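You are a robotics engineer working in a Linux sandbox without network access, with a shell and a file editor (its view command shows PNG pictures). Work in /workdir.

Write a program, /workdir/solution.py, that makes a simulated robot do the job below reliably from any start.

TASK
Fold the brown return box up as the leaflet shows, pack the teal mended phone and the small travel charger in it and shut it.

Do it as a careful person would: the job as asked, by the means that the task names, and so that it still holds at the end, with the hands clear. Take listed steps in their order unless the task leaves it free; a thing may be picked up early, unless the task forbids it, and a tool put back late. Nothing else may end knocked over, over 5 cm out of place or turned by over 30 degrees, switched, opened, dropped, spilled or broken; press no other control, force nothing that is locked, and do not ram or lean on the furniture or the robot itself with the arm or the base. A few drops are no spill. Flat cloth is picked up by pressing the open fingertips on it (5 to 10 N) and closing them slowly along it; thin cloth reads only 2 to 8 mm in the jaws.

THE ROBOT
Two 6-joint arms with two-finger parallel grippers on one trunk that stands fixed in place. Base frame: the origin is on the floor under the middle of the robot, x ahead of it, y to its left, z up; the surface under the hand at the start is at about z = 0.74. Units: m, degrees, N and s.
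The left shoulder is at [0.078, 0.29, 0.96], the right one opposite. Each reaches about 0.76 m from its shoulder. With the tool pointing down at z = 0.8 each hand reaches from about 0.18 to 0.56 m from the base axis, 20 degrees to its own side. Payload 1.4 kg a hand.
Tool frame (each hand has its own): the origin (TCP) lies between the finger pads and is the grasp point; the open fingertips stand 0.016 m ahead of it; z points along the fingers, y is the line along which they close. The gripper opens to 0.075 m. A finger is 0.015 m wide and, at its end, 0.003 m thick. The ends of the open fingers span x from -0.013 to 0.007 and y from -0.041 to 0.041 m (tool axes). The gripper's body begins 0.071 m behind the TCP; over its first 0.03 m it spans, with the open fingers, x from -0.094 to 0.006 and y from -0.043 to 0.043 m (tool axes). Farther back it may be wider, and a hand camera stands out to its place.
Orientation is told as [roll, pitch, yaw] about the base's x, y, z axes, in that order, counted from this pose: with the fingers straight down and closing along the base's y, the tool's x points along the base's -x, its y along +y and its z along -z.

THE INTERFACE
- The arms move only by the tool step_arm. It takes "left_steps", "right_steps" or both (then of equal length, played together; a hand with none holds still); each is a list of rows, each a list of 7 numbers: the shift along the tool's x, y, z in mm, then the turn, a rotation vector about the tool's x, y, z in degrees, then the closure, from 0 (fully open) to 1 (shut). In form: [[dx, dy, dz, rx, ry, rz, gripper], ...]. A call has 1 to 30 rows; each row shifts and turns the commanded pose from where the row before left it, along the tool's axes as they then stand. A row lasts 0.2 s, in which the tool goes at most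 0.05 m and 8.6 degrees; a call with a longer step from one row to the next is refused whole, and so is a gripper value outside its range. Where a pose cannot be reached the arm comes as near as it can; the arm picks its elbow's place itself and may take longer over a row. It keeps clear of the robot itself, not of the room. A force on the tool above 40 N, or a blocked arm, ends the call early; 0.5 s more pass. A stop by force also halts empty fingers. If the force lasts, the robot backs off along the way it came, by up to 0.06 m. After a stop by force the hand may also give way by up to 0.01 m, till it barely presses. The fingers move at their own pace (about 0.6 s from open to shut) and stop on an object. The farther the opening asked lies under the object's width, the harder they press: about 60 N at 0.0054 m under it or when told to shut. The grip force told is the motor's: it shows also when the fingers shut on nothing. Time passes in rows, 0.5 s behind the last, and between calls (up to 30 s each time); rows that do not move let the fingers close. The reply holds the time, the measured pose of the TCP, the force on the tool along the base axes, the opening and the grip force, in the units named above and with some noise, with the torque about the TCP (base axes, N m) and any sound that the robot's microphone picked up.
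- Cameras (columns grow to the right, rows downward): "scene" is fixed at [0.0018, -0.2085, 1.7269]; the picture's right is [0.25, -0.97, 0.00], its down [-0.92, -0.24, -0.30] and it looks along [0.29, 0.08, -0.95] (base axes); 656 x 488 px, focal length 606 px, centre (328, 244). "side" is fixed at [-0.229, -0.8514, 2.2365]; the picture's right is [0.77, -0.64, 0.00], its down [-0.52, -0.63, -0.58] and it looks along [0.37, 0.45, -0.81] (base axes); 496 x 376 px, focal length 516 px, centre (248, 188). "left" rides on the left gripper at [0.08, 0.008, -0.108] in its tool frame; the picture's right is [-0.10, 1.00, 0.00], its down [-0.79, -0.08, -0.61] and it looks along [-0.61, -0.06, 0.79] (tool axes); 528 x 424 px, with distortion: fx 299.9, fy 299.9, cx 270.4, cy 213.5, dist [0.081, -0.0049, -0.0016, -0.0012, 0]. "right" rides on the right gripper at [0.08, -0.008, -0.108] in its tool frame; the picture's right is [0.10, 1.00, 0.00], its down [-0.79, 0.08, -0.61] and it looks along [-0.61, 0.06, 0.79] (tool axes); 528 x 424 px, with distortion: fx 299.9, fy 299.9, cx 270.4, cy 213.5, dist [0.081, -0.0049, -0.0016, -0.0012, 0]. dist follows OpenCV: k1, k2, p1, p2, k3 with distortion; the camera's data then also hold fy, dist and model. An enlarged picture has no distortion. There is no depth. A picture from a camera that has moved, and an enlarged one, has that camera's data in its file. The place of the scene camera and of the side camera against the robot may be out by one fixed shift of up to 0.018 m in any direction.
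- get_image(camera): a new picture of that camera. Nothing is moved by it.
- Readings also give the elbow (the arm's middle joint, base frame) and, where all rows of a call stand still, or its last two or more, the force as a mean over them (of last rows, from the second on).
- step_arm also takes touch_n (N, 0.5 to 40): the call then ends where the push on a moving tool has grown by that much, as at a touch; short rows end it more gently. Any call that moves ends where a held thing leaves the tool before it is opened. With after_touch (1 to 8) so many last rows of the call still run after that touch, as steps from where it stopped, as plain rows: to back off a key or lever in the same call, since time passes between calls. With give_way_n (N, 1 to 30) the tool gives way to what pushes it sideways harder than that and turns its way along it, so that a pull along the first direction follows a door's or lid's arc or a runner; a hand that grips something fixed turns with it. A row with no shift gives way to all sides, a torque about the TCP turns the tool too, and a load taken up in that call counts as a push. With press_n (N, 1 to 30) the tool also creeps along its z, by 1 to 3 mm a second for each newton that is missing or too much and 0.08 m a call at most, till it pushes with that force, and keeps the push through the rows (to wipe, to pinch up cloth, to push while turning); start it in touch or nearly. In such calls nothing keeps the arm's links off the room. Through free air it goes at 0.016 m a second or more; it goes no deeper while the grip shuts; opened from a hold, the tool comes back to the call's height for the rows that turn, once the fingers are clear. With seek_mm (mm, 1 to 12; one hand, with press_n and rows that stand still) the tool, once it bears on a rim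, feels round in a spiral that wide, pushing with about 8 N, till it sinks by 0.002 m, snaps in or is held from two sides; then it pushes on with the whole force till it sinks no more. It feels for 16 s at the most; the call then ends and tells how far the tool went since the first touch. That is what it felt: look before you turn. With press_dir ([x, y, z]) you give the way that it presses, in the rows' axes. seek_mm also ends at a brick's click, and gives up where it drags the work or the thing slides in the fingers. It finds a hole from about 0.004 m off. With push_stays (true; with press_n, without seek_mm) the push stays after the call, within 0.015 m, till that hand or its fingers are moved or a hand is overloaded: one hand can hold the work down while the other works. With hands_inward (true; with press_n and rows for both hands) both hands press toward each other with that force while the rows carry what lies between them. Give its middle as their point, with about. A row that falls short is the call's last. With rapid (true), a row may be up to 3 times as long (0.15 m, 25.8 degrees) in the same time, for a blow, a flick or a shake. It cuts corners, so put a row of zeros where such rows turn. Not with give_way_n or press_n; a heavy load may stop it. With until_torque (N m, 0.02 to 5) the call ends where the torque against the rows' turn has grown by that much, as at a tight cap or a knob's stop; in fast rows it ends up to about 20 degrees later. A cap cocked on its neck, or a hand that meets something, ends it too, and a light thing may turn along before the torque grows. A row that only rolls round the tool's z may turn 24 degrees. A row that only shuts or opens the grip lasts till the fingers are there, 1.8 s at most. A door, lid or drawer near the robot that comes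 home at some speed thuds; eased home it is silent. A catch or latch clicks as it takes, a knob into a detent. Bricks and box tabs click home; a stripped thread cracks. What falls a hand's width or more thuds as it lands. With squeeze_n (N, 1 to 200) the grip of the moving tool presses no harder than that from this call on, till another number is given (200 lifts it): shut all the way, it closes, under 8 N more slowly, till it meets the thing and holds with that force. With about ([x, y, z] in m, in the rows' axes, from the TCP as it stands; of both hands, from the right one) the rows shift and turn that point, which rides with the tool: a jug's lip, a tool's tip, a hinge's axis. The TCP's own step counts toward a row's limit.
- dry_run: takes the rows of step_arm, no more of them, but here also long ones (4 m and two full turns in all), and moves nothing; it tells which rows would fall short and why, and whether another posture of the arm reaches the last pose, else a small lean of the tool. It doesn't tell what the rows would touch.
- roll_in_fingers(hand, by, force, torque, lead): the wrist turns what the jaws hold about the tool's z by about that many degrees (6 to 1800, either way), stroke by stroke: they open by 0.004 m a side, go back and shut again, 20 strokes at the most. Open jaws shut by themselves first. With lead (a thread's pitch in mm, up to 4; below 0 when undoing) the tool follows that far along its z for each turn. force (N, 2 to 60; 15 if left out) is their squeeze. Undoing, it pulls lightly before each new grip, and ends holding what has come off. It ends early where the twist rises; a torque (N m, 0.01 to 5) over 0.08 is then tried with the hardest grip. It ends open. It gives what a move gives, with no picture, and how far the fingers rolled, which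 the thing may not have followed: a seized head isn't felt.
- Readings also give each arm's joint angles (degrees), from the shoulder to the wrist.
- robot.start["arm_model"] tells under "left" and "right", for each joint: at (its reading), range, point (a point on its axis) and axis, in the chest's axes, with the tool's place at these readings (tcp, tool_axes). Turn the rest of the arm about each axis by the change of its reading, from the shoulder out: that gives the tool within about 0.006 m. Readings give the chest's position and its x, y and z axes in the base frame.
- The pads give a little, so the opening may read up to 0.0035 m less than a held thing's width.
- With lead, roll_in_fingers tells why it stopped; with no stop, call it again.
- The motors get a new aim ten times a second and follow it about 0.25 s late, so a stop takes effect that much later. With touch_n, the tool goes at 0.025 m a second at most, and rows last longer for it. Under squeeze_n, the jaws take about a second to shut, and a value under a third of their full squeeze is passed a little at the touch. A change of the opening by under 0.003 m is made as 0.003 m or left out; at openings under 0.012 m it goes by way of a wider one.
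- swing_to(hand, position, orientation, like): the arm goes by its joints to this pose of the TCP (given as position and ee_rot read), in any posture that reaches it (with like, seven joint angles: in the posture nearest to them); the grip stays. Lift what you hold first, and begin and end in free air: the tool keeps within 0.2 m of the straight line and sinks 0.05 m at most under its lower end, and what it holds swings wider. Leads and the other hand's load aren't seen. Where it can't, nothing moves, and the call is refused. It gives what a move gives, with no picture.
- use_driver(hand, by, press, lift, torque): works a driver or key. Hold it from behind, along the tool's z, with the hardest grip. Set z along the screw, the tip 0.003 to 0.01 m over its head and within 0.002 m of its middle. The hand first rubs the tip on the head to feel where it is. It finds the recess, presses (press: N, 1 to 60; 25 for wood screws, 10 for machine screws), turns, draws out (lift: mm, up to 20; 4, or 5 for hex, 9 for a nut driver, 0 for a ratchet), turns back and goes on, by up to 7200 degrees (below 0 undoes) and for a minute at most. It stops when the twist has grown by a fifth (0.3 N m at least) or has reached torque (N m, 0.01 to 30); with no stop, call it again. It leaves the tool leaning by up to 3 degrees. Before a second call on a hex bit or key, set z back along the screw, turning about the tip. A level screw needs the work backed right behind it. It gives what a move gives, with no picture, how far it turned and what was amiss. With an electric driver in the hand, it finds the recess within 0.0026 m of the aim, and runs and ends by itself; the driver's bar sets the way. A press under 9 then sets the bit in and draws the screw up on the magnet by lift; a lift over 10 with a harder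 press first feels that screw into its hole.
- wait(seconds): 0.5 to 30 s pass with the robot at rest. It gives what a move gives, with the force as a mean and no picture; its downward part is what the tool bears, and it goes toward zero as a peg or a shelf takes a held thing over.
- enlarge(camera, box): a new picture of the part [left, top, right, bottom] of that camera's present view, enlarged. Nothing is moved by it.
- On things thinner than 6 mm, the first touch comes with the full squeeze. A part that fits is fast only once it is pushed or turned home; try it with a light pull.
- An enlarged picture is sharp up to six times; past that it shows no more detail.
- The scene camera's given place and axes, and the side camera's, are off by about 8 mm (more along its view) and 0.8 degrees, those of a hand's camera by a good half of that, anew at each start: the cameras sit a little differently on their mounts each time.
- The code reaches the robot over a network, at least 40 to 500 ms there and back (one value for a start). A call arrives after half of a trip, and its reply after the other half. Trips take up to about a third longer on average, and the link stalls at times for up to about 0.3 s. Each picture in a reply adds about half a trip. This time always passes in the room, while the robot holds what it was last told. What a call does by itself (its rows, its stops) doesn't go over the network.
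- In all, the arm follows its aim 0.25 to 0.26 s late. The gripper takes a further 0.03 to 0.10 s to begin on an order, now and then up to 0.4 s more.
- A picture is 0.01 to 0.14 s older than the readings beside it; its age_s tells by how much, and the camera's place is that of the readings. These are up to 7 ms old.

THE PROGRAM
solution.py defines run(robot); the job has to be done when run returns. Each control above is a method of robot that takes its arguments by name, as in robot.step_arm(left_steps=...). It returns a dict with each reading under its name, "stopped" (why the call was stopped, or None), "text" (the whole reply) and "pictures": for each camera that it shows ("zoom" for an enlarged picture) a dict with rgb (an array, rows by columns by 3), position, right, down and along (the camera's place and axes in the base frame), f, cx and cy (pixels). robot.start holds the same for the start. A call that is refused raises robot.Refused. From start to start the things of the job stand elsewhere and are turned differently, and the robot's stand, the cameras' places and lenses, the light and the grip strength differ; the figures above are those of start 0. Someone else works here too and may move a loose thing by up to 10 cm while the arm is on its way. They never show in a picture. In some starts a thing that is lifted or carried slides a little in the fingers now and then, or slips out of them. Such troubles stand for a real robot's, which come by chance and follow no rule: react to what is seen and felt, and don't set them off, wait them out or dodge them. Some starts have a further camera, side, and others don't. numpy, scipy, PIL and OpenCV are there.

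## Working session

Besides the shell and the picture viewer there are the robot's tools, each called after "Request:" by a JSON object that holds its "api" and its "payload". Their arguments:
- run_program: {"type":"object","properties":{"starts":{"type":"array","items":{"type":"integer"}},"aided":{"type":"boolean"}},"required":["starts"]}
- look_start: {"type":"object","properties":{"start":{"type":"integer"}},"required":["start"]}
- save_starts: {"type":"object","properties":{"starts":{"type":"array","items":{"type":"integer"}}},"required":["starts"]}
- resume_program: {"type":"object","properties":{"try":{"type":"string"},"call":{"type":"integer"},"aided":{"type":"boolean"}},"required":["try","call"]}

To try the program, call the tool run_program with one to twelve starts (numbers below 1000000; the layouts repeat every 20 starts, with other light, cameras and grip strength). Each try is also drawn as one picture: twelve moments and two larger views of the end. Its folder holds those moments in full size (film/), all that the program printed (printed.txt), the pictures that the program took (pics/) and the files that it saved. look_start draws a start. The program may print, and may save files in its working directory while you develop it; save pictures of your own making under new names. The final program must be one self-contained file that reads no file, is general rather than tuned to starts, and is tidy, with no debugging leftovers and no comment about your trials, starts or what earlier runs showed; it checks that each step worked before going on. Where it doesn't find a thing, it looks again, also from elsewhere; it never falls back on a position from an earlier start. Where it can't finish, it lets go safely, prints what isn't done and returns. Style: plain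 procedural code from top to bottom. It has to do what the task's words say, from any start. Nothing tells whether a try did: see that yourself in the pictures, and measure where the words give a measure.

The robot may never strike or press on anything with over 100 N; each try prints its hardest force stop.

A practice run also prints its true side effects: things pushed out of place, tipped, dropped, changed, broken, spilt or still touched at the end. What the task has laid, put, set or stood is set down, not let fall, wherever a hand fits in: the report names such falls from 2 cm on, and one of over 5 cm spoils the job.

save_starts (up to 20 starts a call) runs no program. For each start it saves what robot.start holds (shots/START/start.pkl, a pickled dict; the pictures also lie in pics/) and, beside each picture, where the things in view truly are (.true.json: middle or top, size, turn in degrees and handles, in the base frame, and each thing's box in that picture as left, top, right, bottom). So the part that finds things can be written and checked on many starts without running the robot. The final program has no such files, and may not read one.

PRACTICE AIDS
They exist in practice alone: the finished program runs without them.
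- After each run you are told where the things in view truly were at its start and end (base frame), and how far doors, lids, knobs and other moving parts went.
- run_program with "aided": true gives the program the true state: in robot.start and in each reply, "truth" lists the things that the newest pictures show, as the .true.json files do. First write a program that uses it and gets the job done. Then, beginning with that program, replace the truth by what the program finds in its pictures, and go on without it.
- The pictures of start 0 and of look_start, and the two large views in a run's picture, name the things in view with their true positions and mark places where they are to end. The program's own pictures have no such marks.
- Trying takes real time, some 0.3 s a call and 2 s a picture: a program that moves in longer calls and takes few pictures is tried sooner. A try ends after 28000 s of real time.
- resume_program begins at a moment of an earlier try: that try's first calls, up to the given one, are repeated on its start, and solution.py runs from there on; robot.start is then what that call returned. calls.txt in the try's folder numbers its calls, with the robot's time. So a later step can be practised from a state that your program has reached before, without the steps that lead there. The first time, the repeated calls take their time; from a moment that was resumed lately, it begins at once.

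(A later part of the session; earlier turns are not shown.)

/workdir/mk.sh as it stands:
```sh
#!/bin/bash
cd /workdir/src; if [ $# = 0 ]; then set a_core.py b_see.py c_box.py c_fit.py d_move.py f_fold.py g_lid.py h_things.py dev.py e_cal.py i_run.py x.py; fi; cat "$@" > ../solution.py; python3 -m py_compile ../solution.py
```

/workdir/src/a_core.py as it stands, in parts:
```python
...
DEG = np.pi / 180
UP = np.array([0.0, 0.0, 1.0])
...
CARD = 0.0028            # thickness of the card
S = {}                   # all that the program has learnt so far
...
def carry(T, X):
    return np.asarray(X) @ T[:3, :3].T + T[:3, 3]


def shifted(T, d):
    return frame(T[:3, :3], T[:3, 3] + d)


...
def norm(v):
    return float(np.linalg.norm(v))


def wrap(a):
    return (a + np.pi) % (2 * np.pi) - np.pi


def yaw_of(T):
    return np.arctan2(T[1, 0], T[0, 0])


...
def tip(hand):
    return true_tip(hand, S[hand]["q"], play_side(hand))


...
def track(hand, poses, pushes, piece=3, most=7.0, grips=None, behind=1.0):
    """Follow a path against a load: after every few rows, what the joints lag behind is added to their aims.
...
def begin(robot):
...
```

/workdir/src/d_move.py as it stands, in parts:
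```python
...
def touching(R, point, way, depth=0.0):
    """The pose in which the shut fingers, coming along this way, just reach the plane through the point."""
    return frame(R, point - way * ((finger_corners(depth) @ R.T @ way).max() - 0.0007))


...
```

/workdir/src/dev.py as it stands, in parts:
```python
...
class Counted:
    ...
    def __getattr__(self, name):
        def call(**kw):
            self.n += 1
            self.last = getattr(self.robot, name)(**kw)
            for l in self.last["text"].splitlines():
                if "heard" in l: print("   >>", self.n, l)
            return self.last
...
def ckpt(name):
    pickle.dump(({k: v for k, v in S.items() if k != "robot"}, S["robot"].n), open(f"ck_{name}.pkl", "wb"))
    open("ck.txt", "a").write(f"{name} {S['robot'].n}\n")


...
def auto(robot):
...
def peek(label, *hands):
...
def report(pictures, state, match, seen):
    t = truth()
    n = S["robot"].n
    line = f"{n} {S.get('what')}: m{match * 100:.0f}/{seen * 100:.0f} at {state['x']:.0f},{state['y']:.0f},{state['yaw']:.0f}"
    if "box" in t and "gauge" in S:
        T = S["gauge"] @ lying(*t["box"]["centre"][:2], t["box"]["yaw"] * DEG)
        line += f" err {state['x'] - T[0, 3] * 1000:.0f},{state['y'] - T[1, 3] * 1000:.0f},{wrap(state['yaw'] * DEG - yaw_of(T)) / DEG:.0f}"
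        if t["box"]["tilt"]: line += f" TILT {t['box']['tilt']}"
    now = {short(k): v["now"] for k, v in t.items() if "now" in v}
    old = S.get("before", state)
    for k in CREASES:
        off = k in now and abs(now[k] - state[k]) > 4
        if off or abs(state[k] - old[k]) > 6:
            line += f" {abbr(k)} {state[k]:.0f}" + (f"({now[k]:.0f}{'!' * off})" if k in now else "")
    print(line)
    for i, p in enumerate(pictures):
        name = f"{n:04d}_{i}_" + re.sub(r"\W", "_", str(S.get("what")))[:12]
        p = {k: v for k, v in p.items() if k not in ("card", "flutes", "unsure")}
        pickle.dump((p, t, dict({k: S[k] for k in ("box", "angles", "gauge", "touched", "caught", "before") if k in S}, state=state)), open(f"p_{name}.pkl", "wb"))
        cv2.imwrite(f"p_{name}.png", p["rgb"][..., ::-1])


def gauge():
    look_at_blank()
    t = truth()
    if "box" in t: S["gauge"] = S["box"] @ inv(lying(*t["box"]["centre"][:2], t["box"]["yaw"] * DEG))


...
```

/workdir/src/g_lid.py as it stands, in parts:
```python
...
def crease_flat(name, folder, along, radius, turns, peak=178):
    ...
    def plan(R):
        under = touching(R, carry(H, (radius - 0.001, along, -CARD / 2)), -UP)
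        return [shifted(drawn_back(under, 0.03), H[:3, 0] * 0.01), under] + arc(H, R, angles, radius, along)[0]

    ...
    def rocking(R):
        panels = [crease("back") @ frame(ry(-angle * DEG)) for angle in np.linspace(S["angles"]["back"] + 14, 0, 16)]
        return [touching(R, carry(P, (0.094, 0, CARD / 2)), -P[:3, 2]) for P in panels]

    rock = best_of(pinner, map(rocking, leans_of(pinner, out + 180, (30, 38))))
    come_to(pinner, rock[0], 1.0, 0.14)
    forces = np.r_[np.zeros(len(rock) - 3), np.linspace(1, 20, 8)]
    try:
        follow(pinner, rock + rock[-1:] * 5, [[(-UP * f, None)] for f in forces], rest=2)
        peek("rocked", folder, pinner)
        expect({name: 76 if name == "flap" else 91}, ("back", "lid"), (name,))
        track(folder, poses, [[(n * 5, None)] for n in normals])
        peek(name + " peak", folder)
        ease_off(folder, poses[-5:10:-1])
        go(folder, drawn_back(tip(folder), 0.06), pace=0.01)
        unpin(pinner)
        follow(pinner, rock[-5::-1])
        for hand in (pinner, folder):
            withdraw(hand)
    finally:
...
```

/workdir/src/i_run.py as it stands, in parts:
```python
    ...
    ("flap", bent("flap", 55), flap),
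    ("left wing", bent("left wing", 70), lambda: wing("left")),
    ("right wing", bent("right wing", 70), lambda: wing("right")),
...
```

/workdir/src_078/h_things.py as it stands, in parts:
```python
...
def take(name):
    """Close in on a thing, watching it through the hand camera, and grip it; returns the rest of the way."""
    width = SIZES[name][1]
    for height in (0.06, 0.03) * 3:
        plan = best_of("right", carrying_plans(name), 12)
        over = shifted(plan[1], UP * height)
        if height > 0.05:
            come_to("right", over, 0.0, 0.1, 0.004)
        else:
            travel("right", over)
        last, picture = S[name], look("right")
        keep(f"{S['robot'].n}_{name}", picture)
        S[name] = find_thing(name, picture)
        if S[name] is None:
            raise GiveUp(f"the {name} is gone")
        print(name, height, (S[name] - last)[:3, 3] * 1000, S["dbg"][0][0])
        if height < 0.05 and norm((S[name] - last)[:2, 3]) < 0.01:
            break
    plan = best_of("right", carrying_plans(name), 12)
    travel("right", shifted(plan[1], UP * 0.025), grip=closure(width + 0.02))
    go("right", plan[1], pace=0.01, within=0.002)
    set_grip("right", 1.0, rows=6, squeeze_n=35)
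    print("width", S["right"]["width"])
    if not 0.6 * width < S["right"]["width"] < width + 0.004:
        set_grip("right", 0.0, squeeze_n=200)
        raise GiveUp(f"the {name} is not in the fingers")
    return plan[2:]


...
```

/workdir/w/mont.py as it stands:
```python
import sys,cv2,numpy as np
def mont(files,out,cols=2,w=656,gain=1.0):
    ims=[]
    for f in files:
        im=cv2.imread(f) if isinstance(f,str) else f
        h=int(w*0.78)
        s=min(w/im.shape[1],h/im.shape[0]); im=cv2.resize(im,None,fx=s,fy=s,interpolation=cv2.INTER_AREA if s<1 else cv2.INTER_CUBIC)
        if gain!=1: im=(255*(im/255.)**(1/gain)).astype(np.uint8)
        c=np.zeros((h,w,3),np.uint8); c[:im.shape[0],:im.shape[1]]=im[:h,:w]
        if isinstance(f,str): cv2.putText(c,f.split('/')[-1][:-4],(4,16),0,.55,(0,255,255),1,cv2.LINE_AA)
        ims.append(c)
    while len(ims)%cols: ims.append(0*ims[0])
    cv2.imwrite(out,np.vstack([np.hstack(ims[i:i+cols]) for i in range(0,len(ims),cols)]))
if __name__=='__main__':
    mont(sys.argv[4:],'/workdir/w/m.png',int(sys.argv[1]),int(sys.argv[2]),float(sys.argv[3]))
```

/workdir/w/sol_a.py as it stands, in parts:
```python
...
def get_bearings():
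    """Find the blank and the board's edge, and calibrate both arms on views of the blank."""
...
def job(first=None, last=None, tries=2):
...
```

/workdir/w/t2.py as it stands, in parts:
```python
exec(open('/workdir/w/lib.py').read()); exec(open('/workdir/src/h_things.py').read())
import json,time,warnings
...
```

Request:
{"api": "resume_program", "payload": {"try": "104_start1", "call": 495, "aided": true}}

```text
start 1: the program ran to its end; ended at 1001 s after 110 calls; force stops 0; side effects: none; picture: runs/106_start1/film.png
truly, at the start (base frame, m): brown return box middle [0.468, 0.18, 0.747], turned -55.0 degrees; teal mended phone middle [0.472, -0.236, 0.754], turned 148.0 degrees; brown return box inside top [0.469, 0.181, 0.749], turned -55.0 degrees; small travel charger middle [0.416, -0.12, 0.757], turned -45.0 degrees; brown return box left side middle [0.41, 0.263, 0.747], turned to -0.0 degrees (shut 90.0, open 0.0); brown return box left front ear middle [0.342, 0.215, 0.747], turned to -0.0 degrees (shut 90.0, open 0.0); brown return box left back ear middle [0.476, 0.309, 0.747], turned to 0.0 degrees (shut 90.0, open 0.0); brown return box left lid wing middle [0.546, 0.346, 0.747], turned to 0.0 degrees (shut 90.0, open 0.0); brown return box front wall middle [0.401, 0.133, 0.747], turned to -0.0 degrees (shut 90.0, open 0.0); brown return box back wall middle [0.534, 0.227, 0.747], turned to -0.0 degrees (shut 90.0, open 0.0); brown return box wall top middle [0.382, 0.12, 0.747], turned to 0.0 degrees (shut 90.0, open 0.0); brown return box inner wall middle [0.364, 0.107, 0.747], turned to 0.0 degrees (shut 90.0, open 0.0); brown return box lid middle [0.596, 0.27, 0.747], turned to -0.0 degrees (shut 90.0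, open 0.0)
truly, at the end (base frame, m): brown return box middle [0.504, 0.122, 0.747], turned 87.0 degrees; teal mended phone middle [0.472, -0.236, 0.754], turned 148.0 degrees; brown return box inside top [0.503, 0.122, 0.749], turned 87.0 degrees; small travel charger middle [0.416, -0.12, 0.757], turned -45.0 degrees; brown return box right lid wing middle [0.371, 0.22, 0.809], turned to 1.4 degrees (shut 90.0, open 0.0); brown return box lid flap middle [0.333, 0.131, 0.858], turned to 75.1 degrees (shut 90.0, open 0.0); brown return box lid middle [0.368, 0.129, 0.807], turned to 7.2 degrees (shut 90.0, open 0.0); brown return box right back ear middle [0.449, 0.185, 0.767], turned to 89.4 degrees (shut 90.0, open 0.0); brown return box right side middle [0.508, 0.204, 0.767], turned to 88.6 degrees (shut 90.0, open 0.0); brown return box back wall middle [0.427, 0.126, 0.759], turned to 34.3 degrees (shut 90.0, open 0.0)
truly, parts that move: brown return box left side turns from 90 (shut) to 0 (open) degrees: -0 at the start, -0 to 88.7 on the way, 88.6 at the end; brown return box left front ear turns from 90 (shut) to 0 (open) degrees: -0 at the start, -0 to -0 on the way, -0 at the end; brown return box left back ear turns from 90 (shut) to 0 (open) degrees: 0 at the start, 0 to 91.7 on the way, 91.5 at the end; brown return box left lid wing turns from 90 (shut) to 0 (open) degrees: 0 at the start, 0 to 83.2 on the way, 34.8 at the end; brown return box front wall turns from 90 (shut) to 0 (open) degrees: -0 at the start, -0 to 89.8 on the way, 89.3 at the end; brown return box back wall turns from 90 (shut) to 0 (open) degrees: -0 at the start, -0 to 36.7 on the way, 34.3 at the end; brown return box wall top turns from 90 (shut) to 0 (open) degrees: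 0 at the start, 0 to 81.3 on the way, 80.9 at the end; brown return box inner wall turns from 90 (shut) to 0 (open) degrees: 0 at the start, 0 to 99.3 on the way, 97.9 at the end
left wing peak r[-61 169   0] w0 Fz2 box+7+15+0t42 | bk 36, fr 89, inner 98, Lside 89, lid 6, flap 75, Rside 89, top 81 
541 left wing: m100/100 at 488,115,87 err 1,-1,-0
559 move the box: m100/100 at 455,116,86 err 0,-1,-0
left wing peak r[-64 171   0] w0 Fz2 box+9+11+1t42 | bk 35, fr 89, inner 98, Lwing 35, Lside 89, lid 7, flap 75, Rside 89, top 81 
605 left wing: m100/100 at 495,123,87 err 1,0,0 Lwing 36
NOT DONE: could not left wing
```

```bash
cd /workdir && cat > src/x.py <<'E'


def run(robot):
    at = auto(robot)
    S["peeks"] = ["blocked", "peak", "rocked", "held", "down", "let go"]
    S["trace"] = "right"; S["watch"] = ["left lid wing", "back wall"]; S["mute"] = ["ear", "side", "front", "top", "inner"]
    job("left wing", "left wing", 1)
E
./mk.sh
```

```text
(no output)
```

Request:
{"api": "resume_program", "payload": {"try": "104_start1", "call": 495, "aided": true}}

```text
start 1: the program ran to its end; ended at 895 s after 57 calls; force stops 0; side effects: none; picture: runs/107_start1/film.png
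truly, at the start (base frame, m): brown return box middle [0.468, 0.18, 0.747], turned -55.0 degrees; teal mended phone middle [0.472, -0.236, 0.754], turned 148.0 degrees; brown return box inside top [0.469, 0.181, 0.749], turned -55.0 degrees; small travel charger middle [0.416, -0.12, 0.757], turned -45.0 degrees; brown return box left side middle [0.41, 0.263, 0.747], turned to -0.0 degrees (shut 90.0, open 0.0); brown return box left front ear middle [0.342, 0.215, 0.747], turned to -0.0 degrees (shut 90.0, open 0.0); brown return box left back ear middle [0.476, 0.309, 0.747], turned to 0.0 degrees (shut 90.0, open 0.0); brown return box left lid wing middle [0.546, 0.346, 0.747], turned to 0.0 degrees (shut 90.0, open 0.0); brown return box front wall middle [0.401, 0.133, 0.747], turned to -0.0 degrees (shut 90.0, open 0.0); brown return box back wall middle [0.534, 0.227, 0.747], turned to -0.0 degrees (shut 90.0, open 0.0); brown return box wall top middle [0.382, 0.12, 0.747], turned to 0.0 degrees (shut 90.0, open 0.0); brown return box inner wall middle [0.364, 0.107, 0.747], turned to 0.0 degrees (shut 90.0, open 0.0); brown return box lid middle [0.596, 0.27, 0.747], turned to -0.0 degrees (shut 90.0, open 0.0)
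truly, at the end (base frame, m): brown return box middle [0.463, 0.118, 0.747], turned 86.0 degrees; teal mended phone middle [0.472, -0.236, 0.754], turned 148.0 degrees; brown return box inside top [0.462, 0.119, 0.749], turned 86.0 degrees; small travel charger middle [0.416, -0.12, 0.757], turned -45.0 degrees; brown return box right lid wing middle [0.334, 0.219, 0.811], turned to 1.4 degrees (shut 90.0, open 0.0); brown return box lid flap middle [0.295, 0.131, 0.86], turned to 75.2 degrees (shut 90.0, open 0.0); brown return box lid middle [0.329, 0.128, 0.809], turned to 7.2 degrees (shut 90.0, open 0.0); brown return box right back ear middle [0.409, 0.182, 0.767], turned to 89.5 degrees (shut 90.0, open 0.0); brown return box right side middle [0.469, 0.2, 0.767], turned to 88.6 degrees (shut 90.0, open 0.0); brown return box back wall middle [0.386, 0.124, 0.759], turned to 35.6 degrees (shut 90.0, open 0.0)
truly, parts that move: brown return box left side turns from 90 (shut) to 0 (open) degrees: -0 at the start, -0 to 88.7 on the way, 88.6 at the end; brown return box left front ear turns from 90 (shut) to 0 (open) degrees: -0 at the start, -0 to -0 on the way, -0 at the end; brown return box left back ear turns from 90 (shut) to 0 (open) degrees: 0 at the start, 0 to 91.7 on the way, 91.6 at the end; brown return box left lid wing turns from 90 (shut) to 0 (open) degrees: 0 at the start, 0 to 153.1 on the way, 84.8 at the end; brown return box front wall turns from 90 (shut) to 0 (open) degrees: -0 at the start, -0 to 89.3 on the way, 89.3 at the end; brown return box back wall turns from 90 (shut) to 0 (open) degrees: -0 at the start, -0 to 36.7 on the way, 35.6 at the end; brown return box wall top turns from 90 (shut) to 0 (open) degrees: 0 at the start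, 0 to 81.3 on the way, 81.3 at the end; brown return box inner wall turns from 90 (shut) to 0 (open) degrees: 0 at the start, 0 to 97.5 on the way, 97.5 at the end
rocked r[-105  170   -4] w0 Fz-3 l[  8 160  -3] w0 Fz23 box+7+15+0t43 | bk 36, Lwing 10, lid 6, flap 75 
w0 [-105.1  169.8   -2.4] [-5.7  1.8 -5.7] F [-5.5  0.1 -4.4] box+7+15+0t43 Lwing 11, back 36
w0 [-102.3  169.     4.3] [-4.7  1.  -5.4] F [-6.5 -0.4 -4.7] box+7+15+0t43 Lwing 25, back 36
w0 [-90.  168.5  17.1] [3.5 0.5 1.4] F [-3.7  0.5 -4.6] box+7+15+0t43 Lwing 61, back 36
w0 [-84.8 168.7  20. ] [ 2.3  0.7 -0.2] F [-2.8  1.  -4.1] box+7+15+0t43 Lwing 73, back 36
w0 [-75.7 166.3  24.8] [ 3.5 -1.7  2.5] F [-4.   0.3  0. ] box+7+15+0t43 Lwing 90, back 36
w0 [-67.  166.1  27.5] [ 3.9 -1.9  6.2] F [-5.5  2.2  2.5] box+7+15+0t43 Lwing 100, back 36
w0 [-58.6 166.3  24.2] [ 5.1 -1.7  6.6] F [-3.4  0.6  4.2] box+7+15+0t43 Lwing 117, back 36
w0 [-53.4 166.   16.3] [ 5.5 -2.   3.6] F [-1.3  1.4  4.9] box+7+15+0t43 Lwing 137, back 36
w0 [-54.9 166.3   8. ] [ 1.3 -1.7  0.1] F [-1.8  1.   7.7] box+7+15+0t43 Lwing 146, back 36
w0 [-54.4 165.2   6.5] [ 1.2 -2.8  0.4] F [-0.1 -0.1  6.4] box+7+15+0t43 Lwing 153, back 36
left wing peak r[-54 165   6] w0 Fz6 box+7+15+0t43 | bk 36, Lwing 153, lid 6, flap 75 
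552 left wing: m100/100 at 453,119,86 err 0,0,0 Lwing 83
```

```bash
cd /workdir && python3 - <<'E'
p='src/g_lid.py'; s=open(p).read()
s=s.replace('''[[(-UP * f, None)] for f in forces], rest=2)
        peek("rocked", folder, pinner)''','''[[(-UP * f + H[:3, 0] * min(f, 1.5), None)] for f in forces], rest=2)
        peek("rocked", folder, pinner)
        slid = H[:3, 0] * ((tip(pinner) - rock[-1])[:3, 3] @ H[:3, 0])
        poses = [shifted(T, slid) for T in poses]''')
s=s.replace('''track(folder, poses, [[(n * 5, None)] for n in normals])''','''track(folder, poses, [[(n * 5 - H[:3, 0] * np.interp(a, (30, 60), (2.5, 0)), None)] for a, n in zip(angles, normals)])''')
open(p,'w').write(s)
p='src/i_run.py'; s=open(p).read()
s=s.replace('wing", 70)','wing", 78)')
open(p,'w').write(s)
E
cat > src/x.py <<'E'


def run(robot):
    at = auto(robot)
    S["peeks"] = ["blocked", "peak", "rocked", "held", "down", "let go"]
    S["mute"] = ["ear", "side", "front", "top", "inner"]
    job("left wing")
E
./mk.sh
```

```text
(no output)
```

Request:
{"api": "resume_program", "payload": {"try": "104_start1", "call": 495, "aided": true}}

```text
start 1: the program ran to its end; ended at 1288 s after 297 calls; force stops 0; side effects: none; picture: runs/108_start1/film.png
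truly, at the start (base frame, m): brown return box middle [0.468, 0.18, 0.747], turned -55.0 degrees; teal mended phone middle [0.472, -0.236, 0.754], turned 148.0 degrees; brown return box inside top [0.469, 0.181, 0.749], turned -55.0 degrees; small travel charger middle [0.416, -0.12, 0.757], turned -45.0 degrees; brown return box left side middle [0.41, 0.263, 0.747], turned to -0.0 degrees (shut 90.0, open 0.0); brown return box left front ear middle [0.342, 0.215, 0.747], turned to -0.0 degrees (shut 90.0, open 0.0); brown return box left back ear middle [0.476, 0.309, 0.747], turned to 0.0 degrees (shut 90.0, open 0.0); brown return box left lid wing middle [0.546, 0.346, 0.747], turned to 0.0 degrees (shut 90.0, open 0.0); brown return box front wall middle [0.401, 0.133, 0.747], turned to -0.0 degrees (shut 90.0, open 0.0); brown return box back wall middle [0.534, 0.227, 0.747], turned to -0.0 degrees (shut 90.0, open 0.0); brown return box wall top middle [0.382, 0.12, 0.747], turned to 0.0 degrees (shut 90.0, open 0.0); brown return box inner wall middle [0.364, 0.107, 0.747], turned to 0.0 degrees (shut 90.0, open 0.0); brown return box lid middle [0.596, 0.27, 0.747], turned to -0.0 degrees (shut 90.0, open 0.0)
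truly, at the end (base frame, m): brown return box middle [0.35, 0.115, 0.747], turned -9.0 degrees; teal mended phone middle [0.354, 0.14, 0.757], turned 171.0 degrees; brown return box inside top [0.351, 0.117, 0.749], turned -9.0 degrees; small travel charger middle [0.339, 0.098, 0.76], turned 173.0 degrees; brown return box left back ear middle [0.301, 0.183, 0.767], turned to 89.2 degrees (shut 90.0, open 0.0); brown return box back wall middle [0.36, 0.177, 0.767], turned to 86.7 degrees (shut 90.0, open 0.0); brown return box left lid wing middle [0.276, 0.132, 0.773], turned to 95.9 degrees (shut 90.0, open 0.0); brown return box left side middle [0.27, 0.128, 0.767], turned to 89.6 degrees (shut 90.0, open 0.0); brown return box lid middle [0.351, 0.122, 0.787], turned to 92.8 degrees (shut 90.0, open 0.0); brown return box right back ear middle [0.418, 0.164, 0.767], turned to 89.2 degrees (shut 90.0, open 0.0)
truly, parts that move: brown return box left side turns from 90 (shut) to 0 (open) degrees: -0 at the start, -0 to 89.6 on the way, 89.6 at the end; brown return box left front ear turns from 90 (shut) to 0 (open) degrees: -0 at the start, -0 to -0 on the way, -0 at the end; brown return box left back ear turns from 90 (shut) to 0 (open) degrees: 0 at the start, 0 to 93.6 on the way, 89.2 at the end; brown return box left lid wing turns from 90 (shut) to 0 (open) degrees: 0 at the start, 0 to 172 on the way, 95.9 at the end; brown return box front wall turns from 90 (shut) to 0 (open) degrees: -0 at the start, -0 to 89.4 on the way, 89.3 at the end; brown return box back wall turns from 90 (shut) to 0 (open) degrees: -0 at the start, -0 to 90.7 on the way, 86.7 at the end; brown return box wall top turns from 90 (shut) to 0 (open) degrees: 0 at the start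, 0 to 82.8 on the way, 82.3 at the end; brown return box inner wall turns from 90 (shut) to 0 (open) degrees: 0 at the start, 0 to 97.8 on the way, 96.5 at the end
rocked r[-108  169   -5] w0 Fz-3 l[  3 158  -3] w0 Fz22 box+6+11+2t42 | bk 35, Lwing 17, lid 6, flap 75 
left wing peak r[-58 169   1] w0 Fz3 box+7+11+2t42 | bk 35, Lwing 38, lid 6, flap 75 
542 left wing: m100/100 at 497,117,86 err 1,-1,0 lid 3(7!) Lwing 40
560 move the box: m100/100 at 447,111,86 err 1,-0,0 lid 3(8!)
rocked r[-99 169   1] w0 Fz-2 l[  7 160  -3] w0 Fz21 box+4+14+2t41 | bk 35, Lwing 47, lid 6, flap 75 
left wing peak r[-52 169   3] w0 Fz5 box+4+15+2t42 | bk 35, Lwing 172, lid 6, flap 75 
607 left wing: m100/100 at 449,115,88 err 0,0,-0 Lwing 94
rocked l[106 173  -3] w0 Fz-2 r[  0 155  -6] w0 Fz22 box-5+13-3t42 | bk 35, Lwing 97, lid 7, flap 75, Rwing 25 
right wing peak l[ 59 164   5] w0 Fz7 box-5+13-3t42 | bk 35, Lwing 97, lid 7, flap 75, Rwing 172 
656 right wing: m100/100 at 452,109,85 err -0,0,-0 Rwing 96(96)
674 move the box: m100/100 at 344,109,-6 err -0,0,0
phone 0.06 [0.6 1.1 0. ] -0.533739257273635
phone 0.03 [-1.2 -0.3  0. ] -0.481623861860512
width 0.0454
held r[  0 -98  54] w45 Fz-1 box+0-0-0t0 | bk 35, Lwing 97, lid 7, Rwing 96 
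down r[ 0 22  4] w45 Fz4 box+0-0-0t0 | bk 35, Lwing 97, lid 7, flap 75, Rwing 96 
714 phone: m100/100 at 344,109,-6 err -0,0,0
charger 0.06 [-1.3  1.3  0. ] -0.5068129156762082
charger 0.03 [-1.5  0.   0. ] -0.40063903610228435
width 0.0312
held r[  0 -91  61] w31 Fz-2 box+0-0-0t0 | bk 35, Lwing 97, lid 7, Rwing 96 
down r[  0 -22  17] w31 Fz9 box+0-0-0t0 | bk 35, Lwing 97, lid 7, flap 75, Rwing 96 
750 charger: m100/100 at 344,109,-6 err -0,0,0
let go l[ -1 -32  65] w32 Fz-2 box-5+6-3t0 | bk 87, Lwing 96, lid 93, flap 86, Rwing 95 
792 lid: m100/100 at 340,117,-9 err 0,1,-0 bk 88(87) lid 92(93) flap 86
```

```bash
cd /workdir && ls runs | tail -3 && cat runs/108_start1/ck.txt | tr '\n' ';' && python3 w/mont.py 3 520 1.2 runs/108_start1/p_*rocked.png runs/108_start1/p_*peak.png
```

```text
106_start1
107_start1
108_start1
542 542;560 560;607 607;left_wing 607;656 656;right_wing 656;674 674;714 714;phone 714;750 750;charger 750;792 792;lid 792;
```

View /workdir/w/m.png

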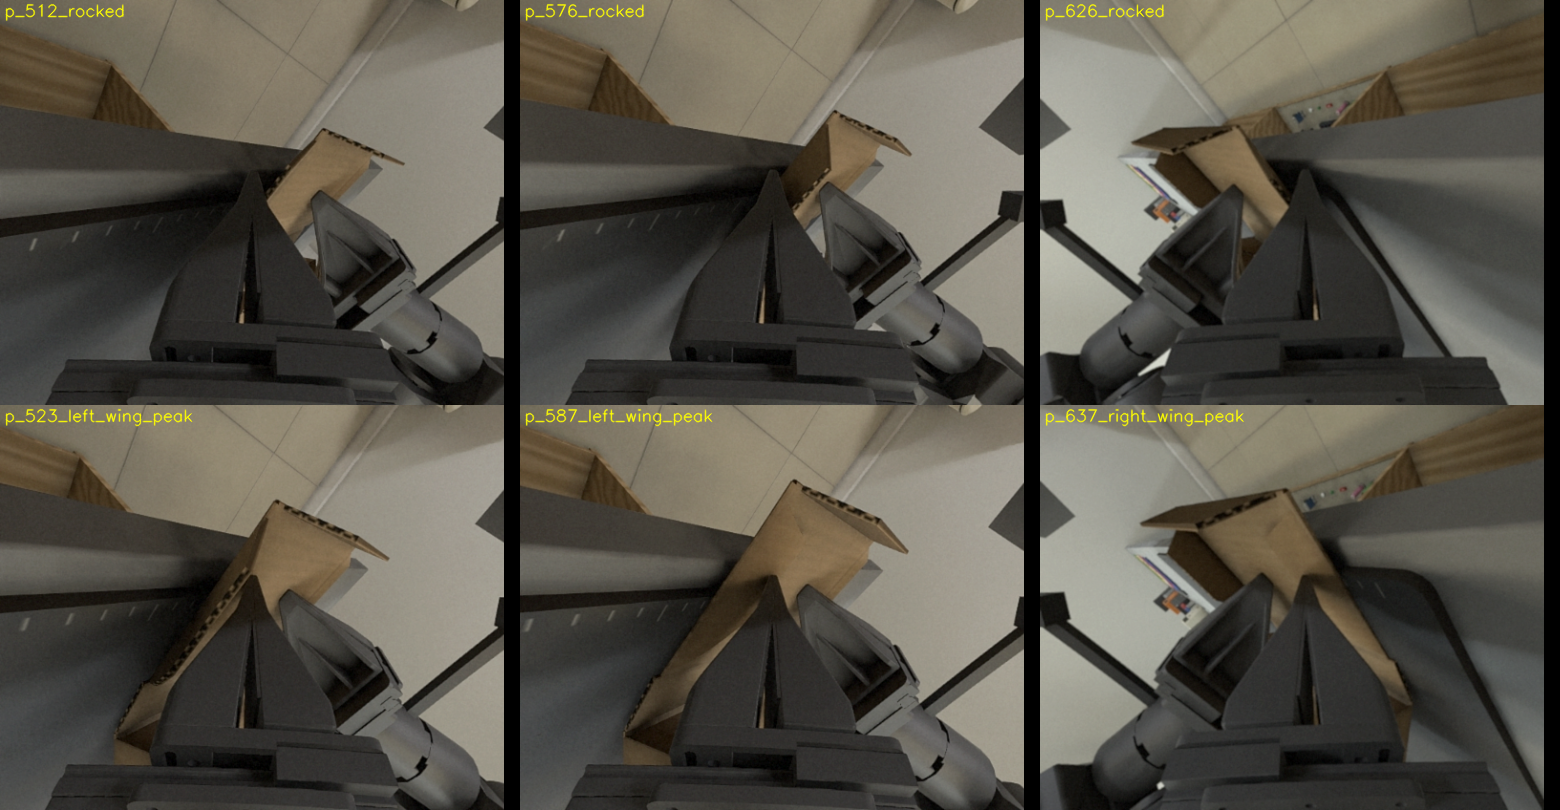

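```bash
cd /workdir && python3 - <<'E'
p='src/g_lid.py'; s=open(p).read()
s=s.replace("under = touching(R, carry(H, (radius - 0.001, along, -CARD / 2)), -UP)","under = touching(R, carry(H, (radius - 0.011, along, -CARD / 2)), -UP)")
s=s.replace("H[:3, 0] * min(f, 1.5)","H[:3, 0] * min(f, 2)")
open(p,'w').write(s)
p='src/dev.py'; s=open(p).read()
s=s.replace('''if "heard" in l: print("   >>", self.n, l)''','''if "heard" in l: print(">>", self.n, l[7:])''')
s=s.replace('''off = k in now and abs(now[k] - state[k]) > 4''','''off = k in now and abs(now[k] - state[k]) > (7 if k not in S["caught"] else 12)''')
s=s.replace('''if off or abs(state[k] - old[k]) > 6:''','''if off or abs(state[k] - old[k]) > 6 and k not in S["caught"]:''')
s=s.replace('''        line += f" err {state['x'] - T[0, 3] * 1000:.0f},{state['y'] - T[1, 3] * 1000:.0f},{wrap(state['yaw'] * DEG - yaw_of(T)) / DEG:.0f}"''',
'''        e = np.array([state['x'] - T[0, 3] * 1000, state['y'] - T[1, 3] * 1000, wrap(state['yaw'] * DEG - yaw_of(T)) / DEG])
        if np.abs(e).max() > 1.6: line += f" ERR {e}"''')
s=s.replace('''line = f"{n} {S.get('what')}: m{match * 100:.0f}/{seen * 100:.0f} at {state['x']:.0f},{state['y']:.0f},{state['yaw']:.0f}"''','''line = f"{n} {str(S.get('what'))[:6]}" + f" m{match * 100:.0f}/{seen * 100:.0f}" * int(match < 0.96 or seen < 0.75) + f" {state['x']:.0f},{state['y']:.0f},{state['yaw']:.0f}"''')
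open(p,'w').write(s)
p='src/h_things.py'; s=open(p).read()
s=s.replace('''        print(name, height, (S[name] - last)[:3, 3] * 1000, S["dbg"][0][0])
''','''        if norm((S[name] - last)[:3, 3]) > 0.004: print(name, height, (S[name] - last)[:3, 3] * 1000, round(S["dbg"][0][0], 2))
''').replace('''    print("width", S["right"]["width"])
''','')
open(p,'w').write(s)
E
cat > src/x.py <<'E'


def run(robot):
    begin(Counted(robot))
    get_bearings()
    gauge()
    ckpt("cal")
    S["peeks"] = ["blocked", "pushed", "rocked"]
    S["mute"] = ["back ear", "inner", "flap", "lid"]
    job()
E
./mk.sh; rm -rf src_108; cp -r src src_108
```

```text
(no output)
```

Request:
{"api": "run_program", "payload": {"starts": [0,2,5,13], "aided": true}}

```text
start 0: the program ran to its end; ended at 1016 s after 576 calls; force stops 1, the hardest at 40 N; side effects: none; picture: runs/109_start0/film.png
truly, at the start (base frame, m): brown return box middle [0.461, 0.104, 0.747], turned 41.0 degrees; teal mended phone middle [0.468, -0.189, 0.754], turned 89.0 degrees; brown return box inside top [0.46, 0.105, 0.749], turned 41.0 degrees; small travel charger middle [0.251, -0.179, 0.757], turned -36.0 degrees; brown return box left lid wing middle [0.287, 0.165, 0.747], turned to 0.0 degrees (shut 90.0, open 0.0); brown return box left back ear middle [0.332, 0.099, 0.747], turned to 0.0 degrees (shut 90.0, open 0.0); brown return box lid middle [0.358, 0.223, 0.747], turned to -0.0 degrees (shut 90.0, open 0.0); brown return box back wall middle [0.408, 0.165, 0.747], turned to -0.0 degrees (shut 90.0, open 0.0); brown return box lid flap middle [0.311, 0.277, 0.747], turned to -0.0 degrees (shut 90.0, open 0.0); brown return box left side middle [0.384, 0.037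, 0.747], turned to -0.0 degrees (shut 90.0, open 0.0); brown return box right lid wing middle [0.425, 0.284, 0.747], turned to 0.0 degrees (shut 90.0, open 0.0); brown return box right back ear middle [0.484, 0.23, 0.747], turned to 0.0 degrees (shut 90.0, open 0.0); brown return box left front ear middle [0.438, -0.025, 0.747], turned to -0.0 degrees (shut 90.0, open 0.0); brown return box right side middle [0.537, 0.17, 0.747], turned to 0.0 degrees (shut 90.0, open 0.0); brown return box front wall middle [0.514, 0.042, 0.747], turned to -0.0 degrees (shut 90.0, open 0.0); brown return box wall top middle [0.529, 0.025, 0.747], turned to 0.0 degrees (shut 90.0, open 0.0)
truly, at the end (base frame, m): brown return box middle [0.454, 0.075, 0.747], turned 73.0 degrees; teal mended phone middle [0.468, -0.189, 0.754], turned 89.0 degrees; brown return box inside top [0.452, 0.075, 0.749], turned 73.0 degrees; small travel charger middle [0.251, -0.179, 0.757], turned -36.0 degrees; brown return box right lid wing middle [0.346, 0.203, 0.805], turned to 1.4 degrees (shut 90.0, open 0.0); brown return box lid flap middle [0.285, 0.126, 0.852], turned to 78.8 degrees (shut 90.0, open 0.0); brown return box lid middle [0.321, 0.115, 0.804], turned to 5.3 degrees (shut 90.0, open 0.0); brown return box right back ear middle [0.416, 0.148, 0.767], turned to 91.9 degrees (shut 90.0, open 0.0); leaflet middle [0.617, -0.301, 0.879], turned -93.0 degrees; brown return box right side middle [0.477, 0.153, 0.767], turned to 89.1 degrees (shut 90.0, open 0.0); brown return box back wall middle [0.379, 0.097, 0.758], turned to 32.8 degrees (shut 90.0, open 0.0)
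truly, parts that move: brown return box left lid wing turns from 90 (shut) to 0 (open) degrees: 0 at the start, 0 to 78.1 on the way, 15.7 at the end; brown return box left back ear turns from 90 (shut) to 0 (open) degrees: 0 at the start, -0.3 to 171 on the way, 93.9 at the end; brown return box lid turns from 90 (shut) to 0 (open) degrees: -0 at the start, -0.8 to 25.8 on the way, 5.3 at the end; brown return box back wall turns from 90 (shut) to 0 (open) degrees: -0 at the start, -1.3 to 84.5 on the way, 32.8 at the end; brown return box lid flap turns from 90 (shut) to 0 (open) degrees: -0 at the start, -0 to 151.1 on the way, 78.8 at the end; brown return box left side turns from 90 (shut) to 0 (open) degrees: -0 at the start, -0 to 134.1 on the way, 91.1 at the end; brown return box right lid wing turns from 90 (shut) to 0 (open) degrees: 0 at the start, 0 to 1.5 on the way, 1.4 at the end; brown return box right back ear turns from 90 (shut) to 0 (open) degrees: 0 at the start, -1.4 to 168.2 on the way, 91.9 at the end
cal 0.74 2.0 [(7, 3), (7, 7)] edge 0.199 -2
54 lay th 432,107,79
90 first 436,98,79 Rside 71(70)
108 move t 418,152,88
153 second m99/74 419,159,89 Lside 70
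169 move t 384,126,-5
    fall short: row 7 (row 7: the arm would meet the robot's body; short by 0.018 m and 0.0 degrees; another posture of the arm reaches the last pose)
276 ears 385,129,-4 LfrE 79(82) LbkE 95(95) RfrE 77 RbkE 92(93)
pushed r[-28 -57  37] w44 Fz5 box+3+1-0t0 | fr 89, LfrE 90, Lside 88, RfrE 90, Rside 88, top 82 
>> 365 click, click
375 front 409,144,-5
392 move t 333,28,-3
421 back 334,25,-2 bk 48(38!) lid 0(10!)
rocked l[ -3 228  -6] w0 Fz-2 r[ -2 152  -4] w0 Fz22 box+1+19-0t43 | bk 35, fr 89, Lside 88, Rside 89, top 80 
465 flap 334,26,-2 bk 44(35!) lid 0(8!) flap 71(82!)
481 move t m80/100 440,66,84 ERR [-4.3 -0.3  0.3] lid 0(8!) flap 70(82!) LbkE 101
482 move t m77/100 441,66,84 ERR [-3.8  0.2  0.8] lid 0(8!) flap 70(82!)
488 move t 444,67,84 flap 70(82!)
rocked r[-88 166  -2] w0 Fz3 l[  1 160  -3] w0 Fz23 box+5+16-2t41 | bk 34, fr 89, Lside 88, Rside 89, top 80 
530 left w 445,73,82 bk 37 flap 70(82!) Lwing 42
rocked r[-87 167   1] w0 Fz1 l[  1 164  -3] w0 Fz22 box+9+12-4t40 | bk 34, LfrE 90, Lside 91, Rside 89, top 80 
STOP stopped in row 3 (right hand): the force on the tool passed its limit  [0.3, 2.7, 6.0] [0.9, -1.1, 1.3]
Could not left wing this time: stopped in row 3 (right hand): the force on the tool passed its limit at 40 N (the readings are from after the stop); the commanded pose is now the measured one
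576 left w 447,78,74 flap 70(79!) Lwing 16
NOT DONE: could not left wing

start 2: the program ran to its end; ended at 181 s after 99 calls; force stops 0; side effects: none; picture: runs/109_start2/film.png
truly, at the start (base frame, m): brown return box middle [0.51, 0.247, 0.747], turned 135.0 degrees; teal mended phone middle [0.472, -0.142, 0.754], turned -161.0 degrees; brown return box inside top [0.509, 0.246, 0.749], turned 135.0 degrees; small travel charger middle [0.411, -0.047, 0.757], turned -152.0 degrees; brown return box right side middle [0.439, 0.319, 0.747], turned to 0.0 degrees (shut 90.0, open 0.0); brown return box right back ear middle [0.382, 0.262, 0.747], turned to 0.0 degrees (shut 90.0, open 0.0); brown return box right front ear middle [0.498, 0.377, 0.747], turned to -0.0 degrees (shut 90.0, open 0.0); brown return box right lid wing middle [0.332, 0.199, 0.747], turned to 0.0 degrees (shut 90.0, open 0.0); brown return box back wall middle [0.452, 0.19, 0.747], turned to -0.0 degrees (shut 90.0, open 0.0)
truly, at the end (base frame, m): brown return box middle [0.443, 0.259, 0.747], turned 96.0 degrees; teal mended phone middle [0.472, -0.142, 0.754], turned -161.0 degrees; brown return box inside top [0.442, 0.259, 0.749], turned 96.0 degrees; small travel charger middle [0.411, -0.047, 0.757], turned -152.0 degrees; brown return box right lid wing middle [0.275, 0.333, 0.747], turned to 0.0 degrees (shut 90.0, open 0.0); brown return box right back ear middle [0.353, 0.351, 0.747], turned to 0.0 degrees (shut 90.0, open 0.0); brown return box lid flap middle [0.216, 0.235, 0.747], turned to 0.0 degrees (shut 90.0, open 0.0); brown return box lid middle [0.287, 0.243, 0.747], turned to -0.0 degrees (shut 90.0, open 0.0); brown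 return box right side middle [0.433, 0.36, 0.747], turned to -0.0 degrees (shut 90.0, open 0.0); brown return box back wall middle [0.362, 0.251, 0.747], turned to 0.0 degrees (shut 90.0, open 0.0); brown return box right front ear middle [0.515, 0.368, 0.747], turned to -0.0 degrees (shut 90.0, open 0.0); brown return box left lid wing middle [0.294, 0.152, 0.747], turned to 0.0 degrees (shut 90.0, open 0.0); brown return box left back ear middle [0.374, 0.151, 0.748], turned to 0.0 degrees (shut 90.0, open 0.0); brown return box front wall middle [0.524, 0.268, 0.748], turned to 0.1 degrees (shut 90.0, open 0.0); brown return box wall top middle [0.547, 0.27, 0.748], turned to 0.0 degrees (shut 90.0, open 0.0); brown return box left side middle [0.454, 0.159, 0.747], turned to 0.0 degrees (shut 90.0, open 0.0)
truly, parts that move: brown return box right side turns from 90 (shut) to 0 (open) degrees: 0 at the start, 0 to 0 on the way, -0 at the end; brown return box right back ear turns from 90 (shut) to 0 (open) degrees: 0 at the start, 0 to 0 on the way, 0 at the end; brown return box right front ear turns from 90 (shut) to 0 (open) degrees: -0 at the start, -0 to -0 on the way, -0 at the end; brown return box right lid wing turns from 90 (shut) to 0 (open) degrees: 0 at the start, 0 to 0 on the way, 0 at the end; brown return box back wall turns from 90 (shut) to 0 (open) degrees: -0 at the start, -0 to -0 on the way, 0 at the end; brown return box lid turns from 90 (shut) to 0 (open) degrees: 0 at the start, 0 to 0.1 on the way, -0 at the end; brown return box front wall turns from 90 (shut) to 0 (open) degrees: -0 at the start, -0.2 to 0.1 on the way, 0.1 at the end; brown return box lid flap turns from 90 (shut) to 0 (open) degrees: 0 at the start, 0 to 0 on the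 way, 0 at the end
cal 0.94 4.2 [(7, 4), (6, 4)] edge 0.342 0
52 lay th 442,263,97
STOP stopped in row 11 (right hand): the arm was blocked; the commanded pos [-0.3, -0.3, 0.8] [-0.7, -1.8, 1.8]
Could not first this time: stopped in row 11 (right hand): the arm was blocked; the commanded pose is now the measured one
76 first 442,262,96
STOP stopped in row 11 (right hand): the arm was blocked; the commanded pos [0.5, 0.5, -0.5] [0.0, -0.9, 1.6]
Could not first this time: stopped in row 11 (right hand): the arm was blocked; the commanded pose is now the measured one
99 first 441,261,96
NOT DONE: could not first

start 5: the program ran to its end; ended at 156 s after 101 calls; force stops 0; side effects: none; picture: runs/109_start5/film.png
truly, at the start (base frame, m): brown return box middle [0.481, 0.249, 0.747], turned 134.0 degrees; teal mended phone middle [0.525, -0.035, 0.754], turned 40.0 degrees; brown return box inside top [0.479, 0.248, 0.749], turned 134.0 degrees; small travel charger middle [0.305, -0.094, 0.757], turned -83.0 degrees; brown return box right side middle [0.41, 0.321, 0.747], turned to 0.0 degrees (shut 90.0, open 0.0); brown return box right back ear middle [0.352, 0.265, 0.747], turned to 0.0 degrees (shut 90.0, open 0.0); brown return box right front ear middle [0.469, 0.379, 0.747], turned to -0.0 degrees (shut 90.0, open 0.0); brown return box right lid wing middle [0.303, 0.202, 0.747], turned to 0.0 degrees (shut 90.0, open 0.0)
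truly, at the end (base frame, m): brown return box middle [0.447, 0.265, 0.747], turned 98.0 degrees; teal mended phone middle [0.525, -0.035, 0.754], turned 40.0 degrees; brown return box inside top [0.445, 0.265, 0.749], turned 98.0 degrees; small travel charger middle [0.305, -0.094, 0.757], turned -83.0 degrees; brown return box right lid wing middle [0.276, 0.334, 0.747], turned to 0.0 degrees (shut 90.0, open 0.0); brown return box right back ear middle [0.353, 0.354, 0.747], turned to 0.0 degrees (shut 90.0, open 0.0); brown return box lid middle [0.291, 0.244, 0.747], turned to 0.0 degrees (shut 90.0, open 0.0); brown return box right side middle [0.433, 0.365, 0.747], turned to -0.0 degrees (shut 90.0, open 0.0); brown return box lid flap middle [0.22, 0.235, 0.747], turned to -0.0 degrees (shut 90.0, open 0.0); brown return box back wall middle [0.366, 0.254, 0.747], turned to -0.0 degrees (shut 90.0, open 0.0); brown return box right front ear middle [0.515, 0.376, 0.747], turned to -0.1 degrees (shut 90.0, open 0.0); brown return box left lid wing middle [0.3, 0.154, 0.747], turned to 0.0 degrees (shut 90.0, open 0.0); brown return box left back ear middle [0.38, 0.155, 0.748], turned to 0.1 degrees (shut 90.0, open 0.0); brown return box front wall middle [0.527, 0.276, 0.748], turned to 0.2 degrees (shut 90.0, open 0.0); brown return box wall top middle [0.55, 0.279, 0.748], turned to 0.0 degrees (shut 90.0, open 0.0); brown return box left side middle [0.46, 0.165, 0.748], turned to 0.0 degrees (shut 90.0, open 0.0)
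truly, parts that move: brown return box right side turns from 90 (shut) to 0 (open) degrees: 0 at the start, 0 to 0 on the way, -0 at the end; brown return box right back ear turns from 90 (shut) to 0 (open) degrees: 0 at the start, 0 to 0 on the way, 0 at the end; brown return box right front ear turns from 90 (shut) to 0 (open) degrees: -0 at the start, -0.1 to -0 on the way, -0.1 at the end; brown return box right lid wing turns from 90 (shut) to 0 (open) degrees: 0 at the start, 0 to 0 on the way, 0 at the end; brown return box back wall turns from 90 (shut) to 0 (open) degrees: -0 at the start, -0 to -0 on the way, -0 at the end; brown return box lid turns from 90 (shut) to 0 (open) degrees: 0 at the start, 0 to 0.1 on the way, 0 at the end; brown return box front wall turns from 90 (shut) to 0 (open) degrees: -0 at the start, -0.3 to 0.2 on the way, 0.2 at the end; brown return box wall top turns from 90 (shut) to 0 (open) degrees: 0 at the start, 0 to 0 on the way, 0 at the end
cal 1.0 3.6 [(7, 4), (7, 5)] edge 0.348 3
54 lay th 439,276,99
STOP stopped in row 11 (right hand): the arm was blocked (hand on something [0.2, -0.4, 0.7] [1.1, -0.1, 1.0]
Could not first this time: stopped in row 11 (right hand): the arm was blocked (hand on something outside); the commanded pose is now the measured one
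78 first 437,274,99
STOP stopped in row 11 (right hand): the arm was blocked (hand on something [0.0, -0.4, 0.5] [-0.2, 1.7, 1.5]
Could not first this time: stopped in row 11 (right hand): the arm was blocked (hand on something outside); the commanded pose is now the measured one
101 first 437,272,99
NOT DONE: could not first

start 13: the program ran to its end; ended at 1173 s after 591 calls; force stops 0; side effects: none; picture: runs/109_start13/film.png
truly, at the start (base frame, m): brown return box middle [0.463, 0.085, 0.747], turned 119.0 degrees; teal mended phone middle [0.235, -0.242, 0.754], turned -90.0 degrees; brown return box inside top [0.462, 0.084, 0.749], turned 119.0 degrees; small travel charger middle [0.317, -0.254, 0.757], turned -95.0 degrees; brown return box left lid wing middle [0.369, -0.073, 0.747], turned to 0.0 degrees (shut 90.0, open 0.0); black work board middle [0.457, -0.154, 0.743], turned -89.0 degrees; brown return box lid flap middle [0.264, -0.027, 0.747], turned to 0.0 degrees (shut 90.0, open 0.0); brown return box left back ear middle [0.443, -0.042, 0.747], turned to 0.0 degrees (shut 90.0, open 0.0); brown return box lid middle [0.326, 0.008, 0.747], turned to 0.0 degrees (shut 90.0, open 0.0); leaflet middle [0.619, -0.296, 0.879], turned -89.0 degrees; brown return box back wall middle [0.392, 0.045, 0.747], turned to -0.0 degrees (shut 90.0, open 0.0); brown return box left side middle [0.513, -0.003, 0.747], turned to 0.0 degrees (shut 90.0, open 0.0); brown return box right side middle [0.413, 0.173, 0.747], turned to 0.0 degrees (shut 90.0, open 0.0); brown return box right front ear middle [0.485, 0.214, 0.747], turned to -0.0 degrees (shut 90.0, open 0.0); brown return box right lid wing middle [0.279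, 0.086, 0.747], turned to 0.0 degrees (shut 90.0, open 0.0); brown return box right back ear middle [0.343, 0.133, 0.747], turned to 0.0 degrees (shut 90.0, open 0.0)
truly, at the end (base frame, m): brown return box middle [0.491, 0.038, 0.747], turned 83.0 degrees; teal mended phone middle [0.235, -0.242, 0.754], turned -90.0 degrees; brown return box inside top [0.489, 0.038, 0.749], turned 83.0 degrees; small travel charger middle [0.318, -0.254, 0.757], turned -95.0 degrees; brown return box right lid wing middle [0.372, 0.129, 0.819], turned to 95.1 degrees (shut 90.0, open 0.0); brown return box lid flap middle [0.323, 0.058, 0.857], turned to 83.6 degrees (shut 90.0, open 0.0)
truly, parts that move: brown return box left lid wing turns from 90 (shut) to 0 (open) degrees: 0 at the start, 0 to 172 on the way, 95.8 at the end; brown return box lid flap turns from 90 (shut) to 0 (open) degrees: 0 at the start, 0 to 151.9 on the way, 83.6 at the end; brown return box left back ear turns from 90 (shut) to 0 (open) degrees: 0 at the start, -1.2 to 171.4 on the way, 97 at the end; brown return box lid turns from 90 (shut) to 0 (open) degrees: 0 at the start, -0.9 to 30.1 on the way, 10.2 at the end; brown return box back wall turns from 90 (shut) to 0 (open) degrees: -0 at the start, -1.3 to 83.3 on the way, 32.4 at the end; brown return box left side turns from 90 (shut) to 0 (open) degrees: 0 at the start, 0 to 134.6 on the way, 88.5 at the end; brown return box right side turns from 90 (shut) to 0 (open) degrees: 0 at the start, 0 to 134.6 on the way, 88.7 at the end; brown return box right front ear turns from 90 (shut) to 0 (open) degrees: -0 at the start, -1.4 to 146.9 on the way, 89.5 at the end
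cal 0.82 3.2 [(7, 2), (7, 3)] edge 0.188 2
54 lay th m99/75 442,103,98
89 first 447,96,97 Rside 74(73)
104 move t m98/72 424,144,92
150 second m98/69 424,151,93 Lside 70
151 second m97/68 424,151,93 Lside 72
157 second m98/69 424,151,93 flap 24(0!) Lside 72
174 move t 390,113,-0 flap 0(0)
282 ears 392,116,-0 flap 0(0) LfrE 79 LbkE 97(98) RfrE 80 RbkE 93(93)
pushed r[-30 -56  37] w44 Fz4 box+2-1-0t0 | fr 90, LfrE 90, Lside 91, RfrE 91, Rside 88, top 81 
>> 359 click, click
369 front 414,134,-2
387 move t m100/68 349,12,1
388 move t m100/68 349,12,1
389 move t m100/71 349,12,1
419 back m99/74 347,11,1 ERR [-2.3  0.6  0.3] bk 48(38!) lid 2(13!)
rocked l[  2 231  -5] w0 Fz-5 r[ -4 154  -3] w0 Fz24 box+2+19-0t45 | bk 35, fr 89, Lside 88, Rside 89, top 81 
463 flap m98/73 347,13,1 ERR [-1.9  1.1  0.1] bk 41(35) flap 56(84!)
481 move t 451,57,87 flap 56(84!)
rocked r[-92 167  -2] w0 Fz-0 l[  2 156  -2] w0 Fz24 box+3+16+2t44 | bk 34, fr 89, Lside 88, Rside 89, top 81 
525 left w 453,59,88 ERR [-1.7 -0.2 -0.6] flap 56(84!) Lwing 94
rocked l[ 90 166   1] w0 Fz3 r[ -2 156  -4] w0 Fz25 box-13+9-1t43 | bk 33, fr 89, Lside 88, Rside 89, top 81 
571 right  493,40,84 flap 56(84!) Rwing 96(95)
blocked l[  0 -47   8] w33 Fz-0 box+1-1+0t0 | bk 32, fr 89, LfrE 90, Lside 88, RfrE 90, Rside 89, top 81 
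Could not move the box this time: something is in the way of the left hand
587 move t 494,40,84 flap 56(84!)
Could not move the box this time: no hand can take hold of the box
588 move t 494,40,84 flap 56(84!)
Could not move the box this time: no hand can take hold of the box
589 move t 494,40,84 flap 56(84!)
Could not move the box this time: no hand can take hold of the box
590 move t 494,40,84 flap 56(84!)
Could not move the box this time: no hand can take hold of the box
591 move t 494,40,84 flap 56(84!)
NOT DONE: could not move the box
```

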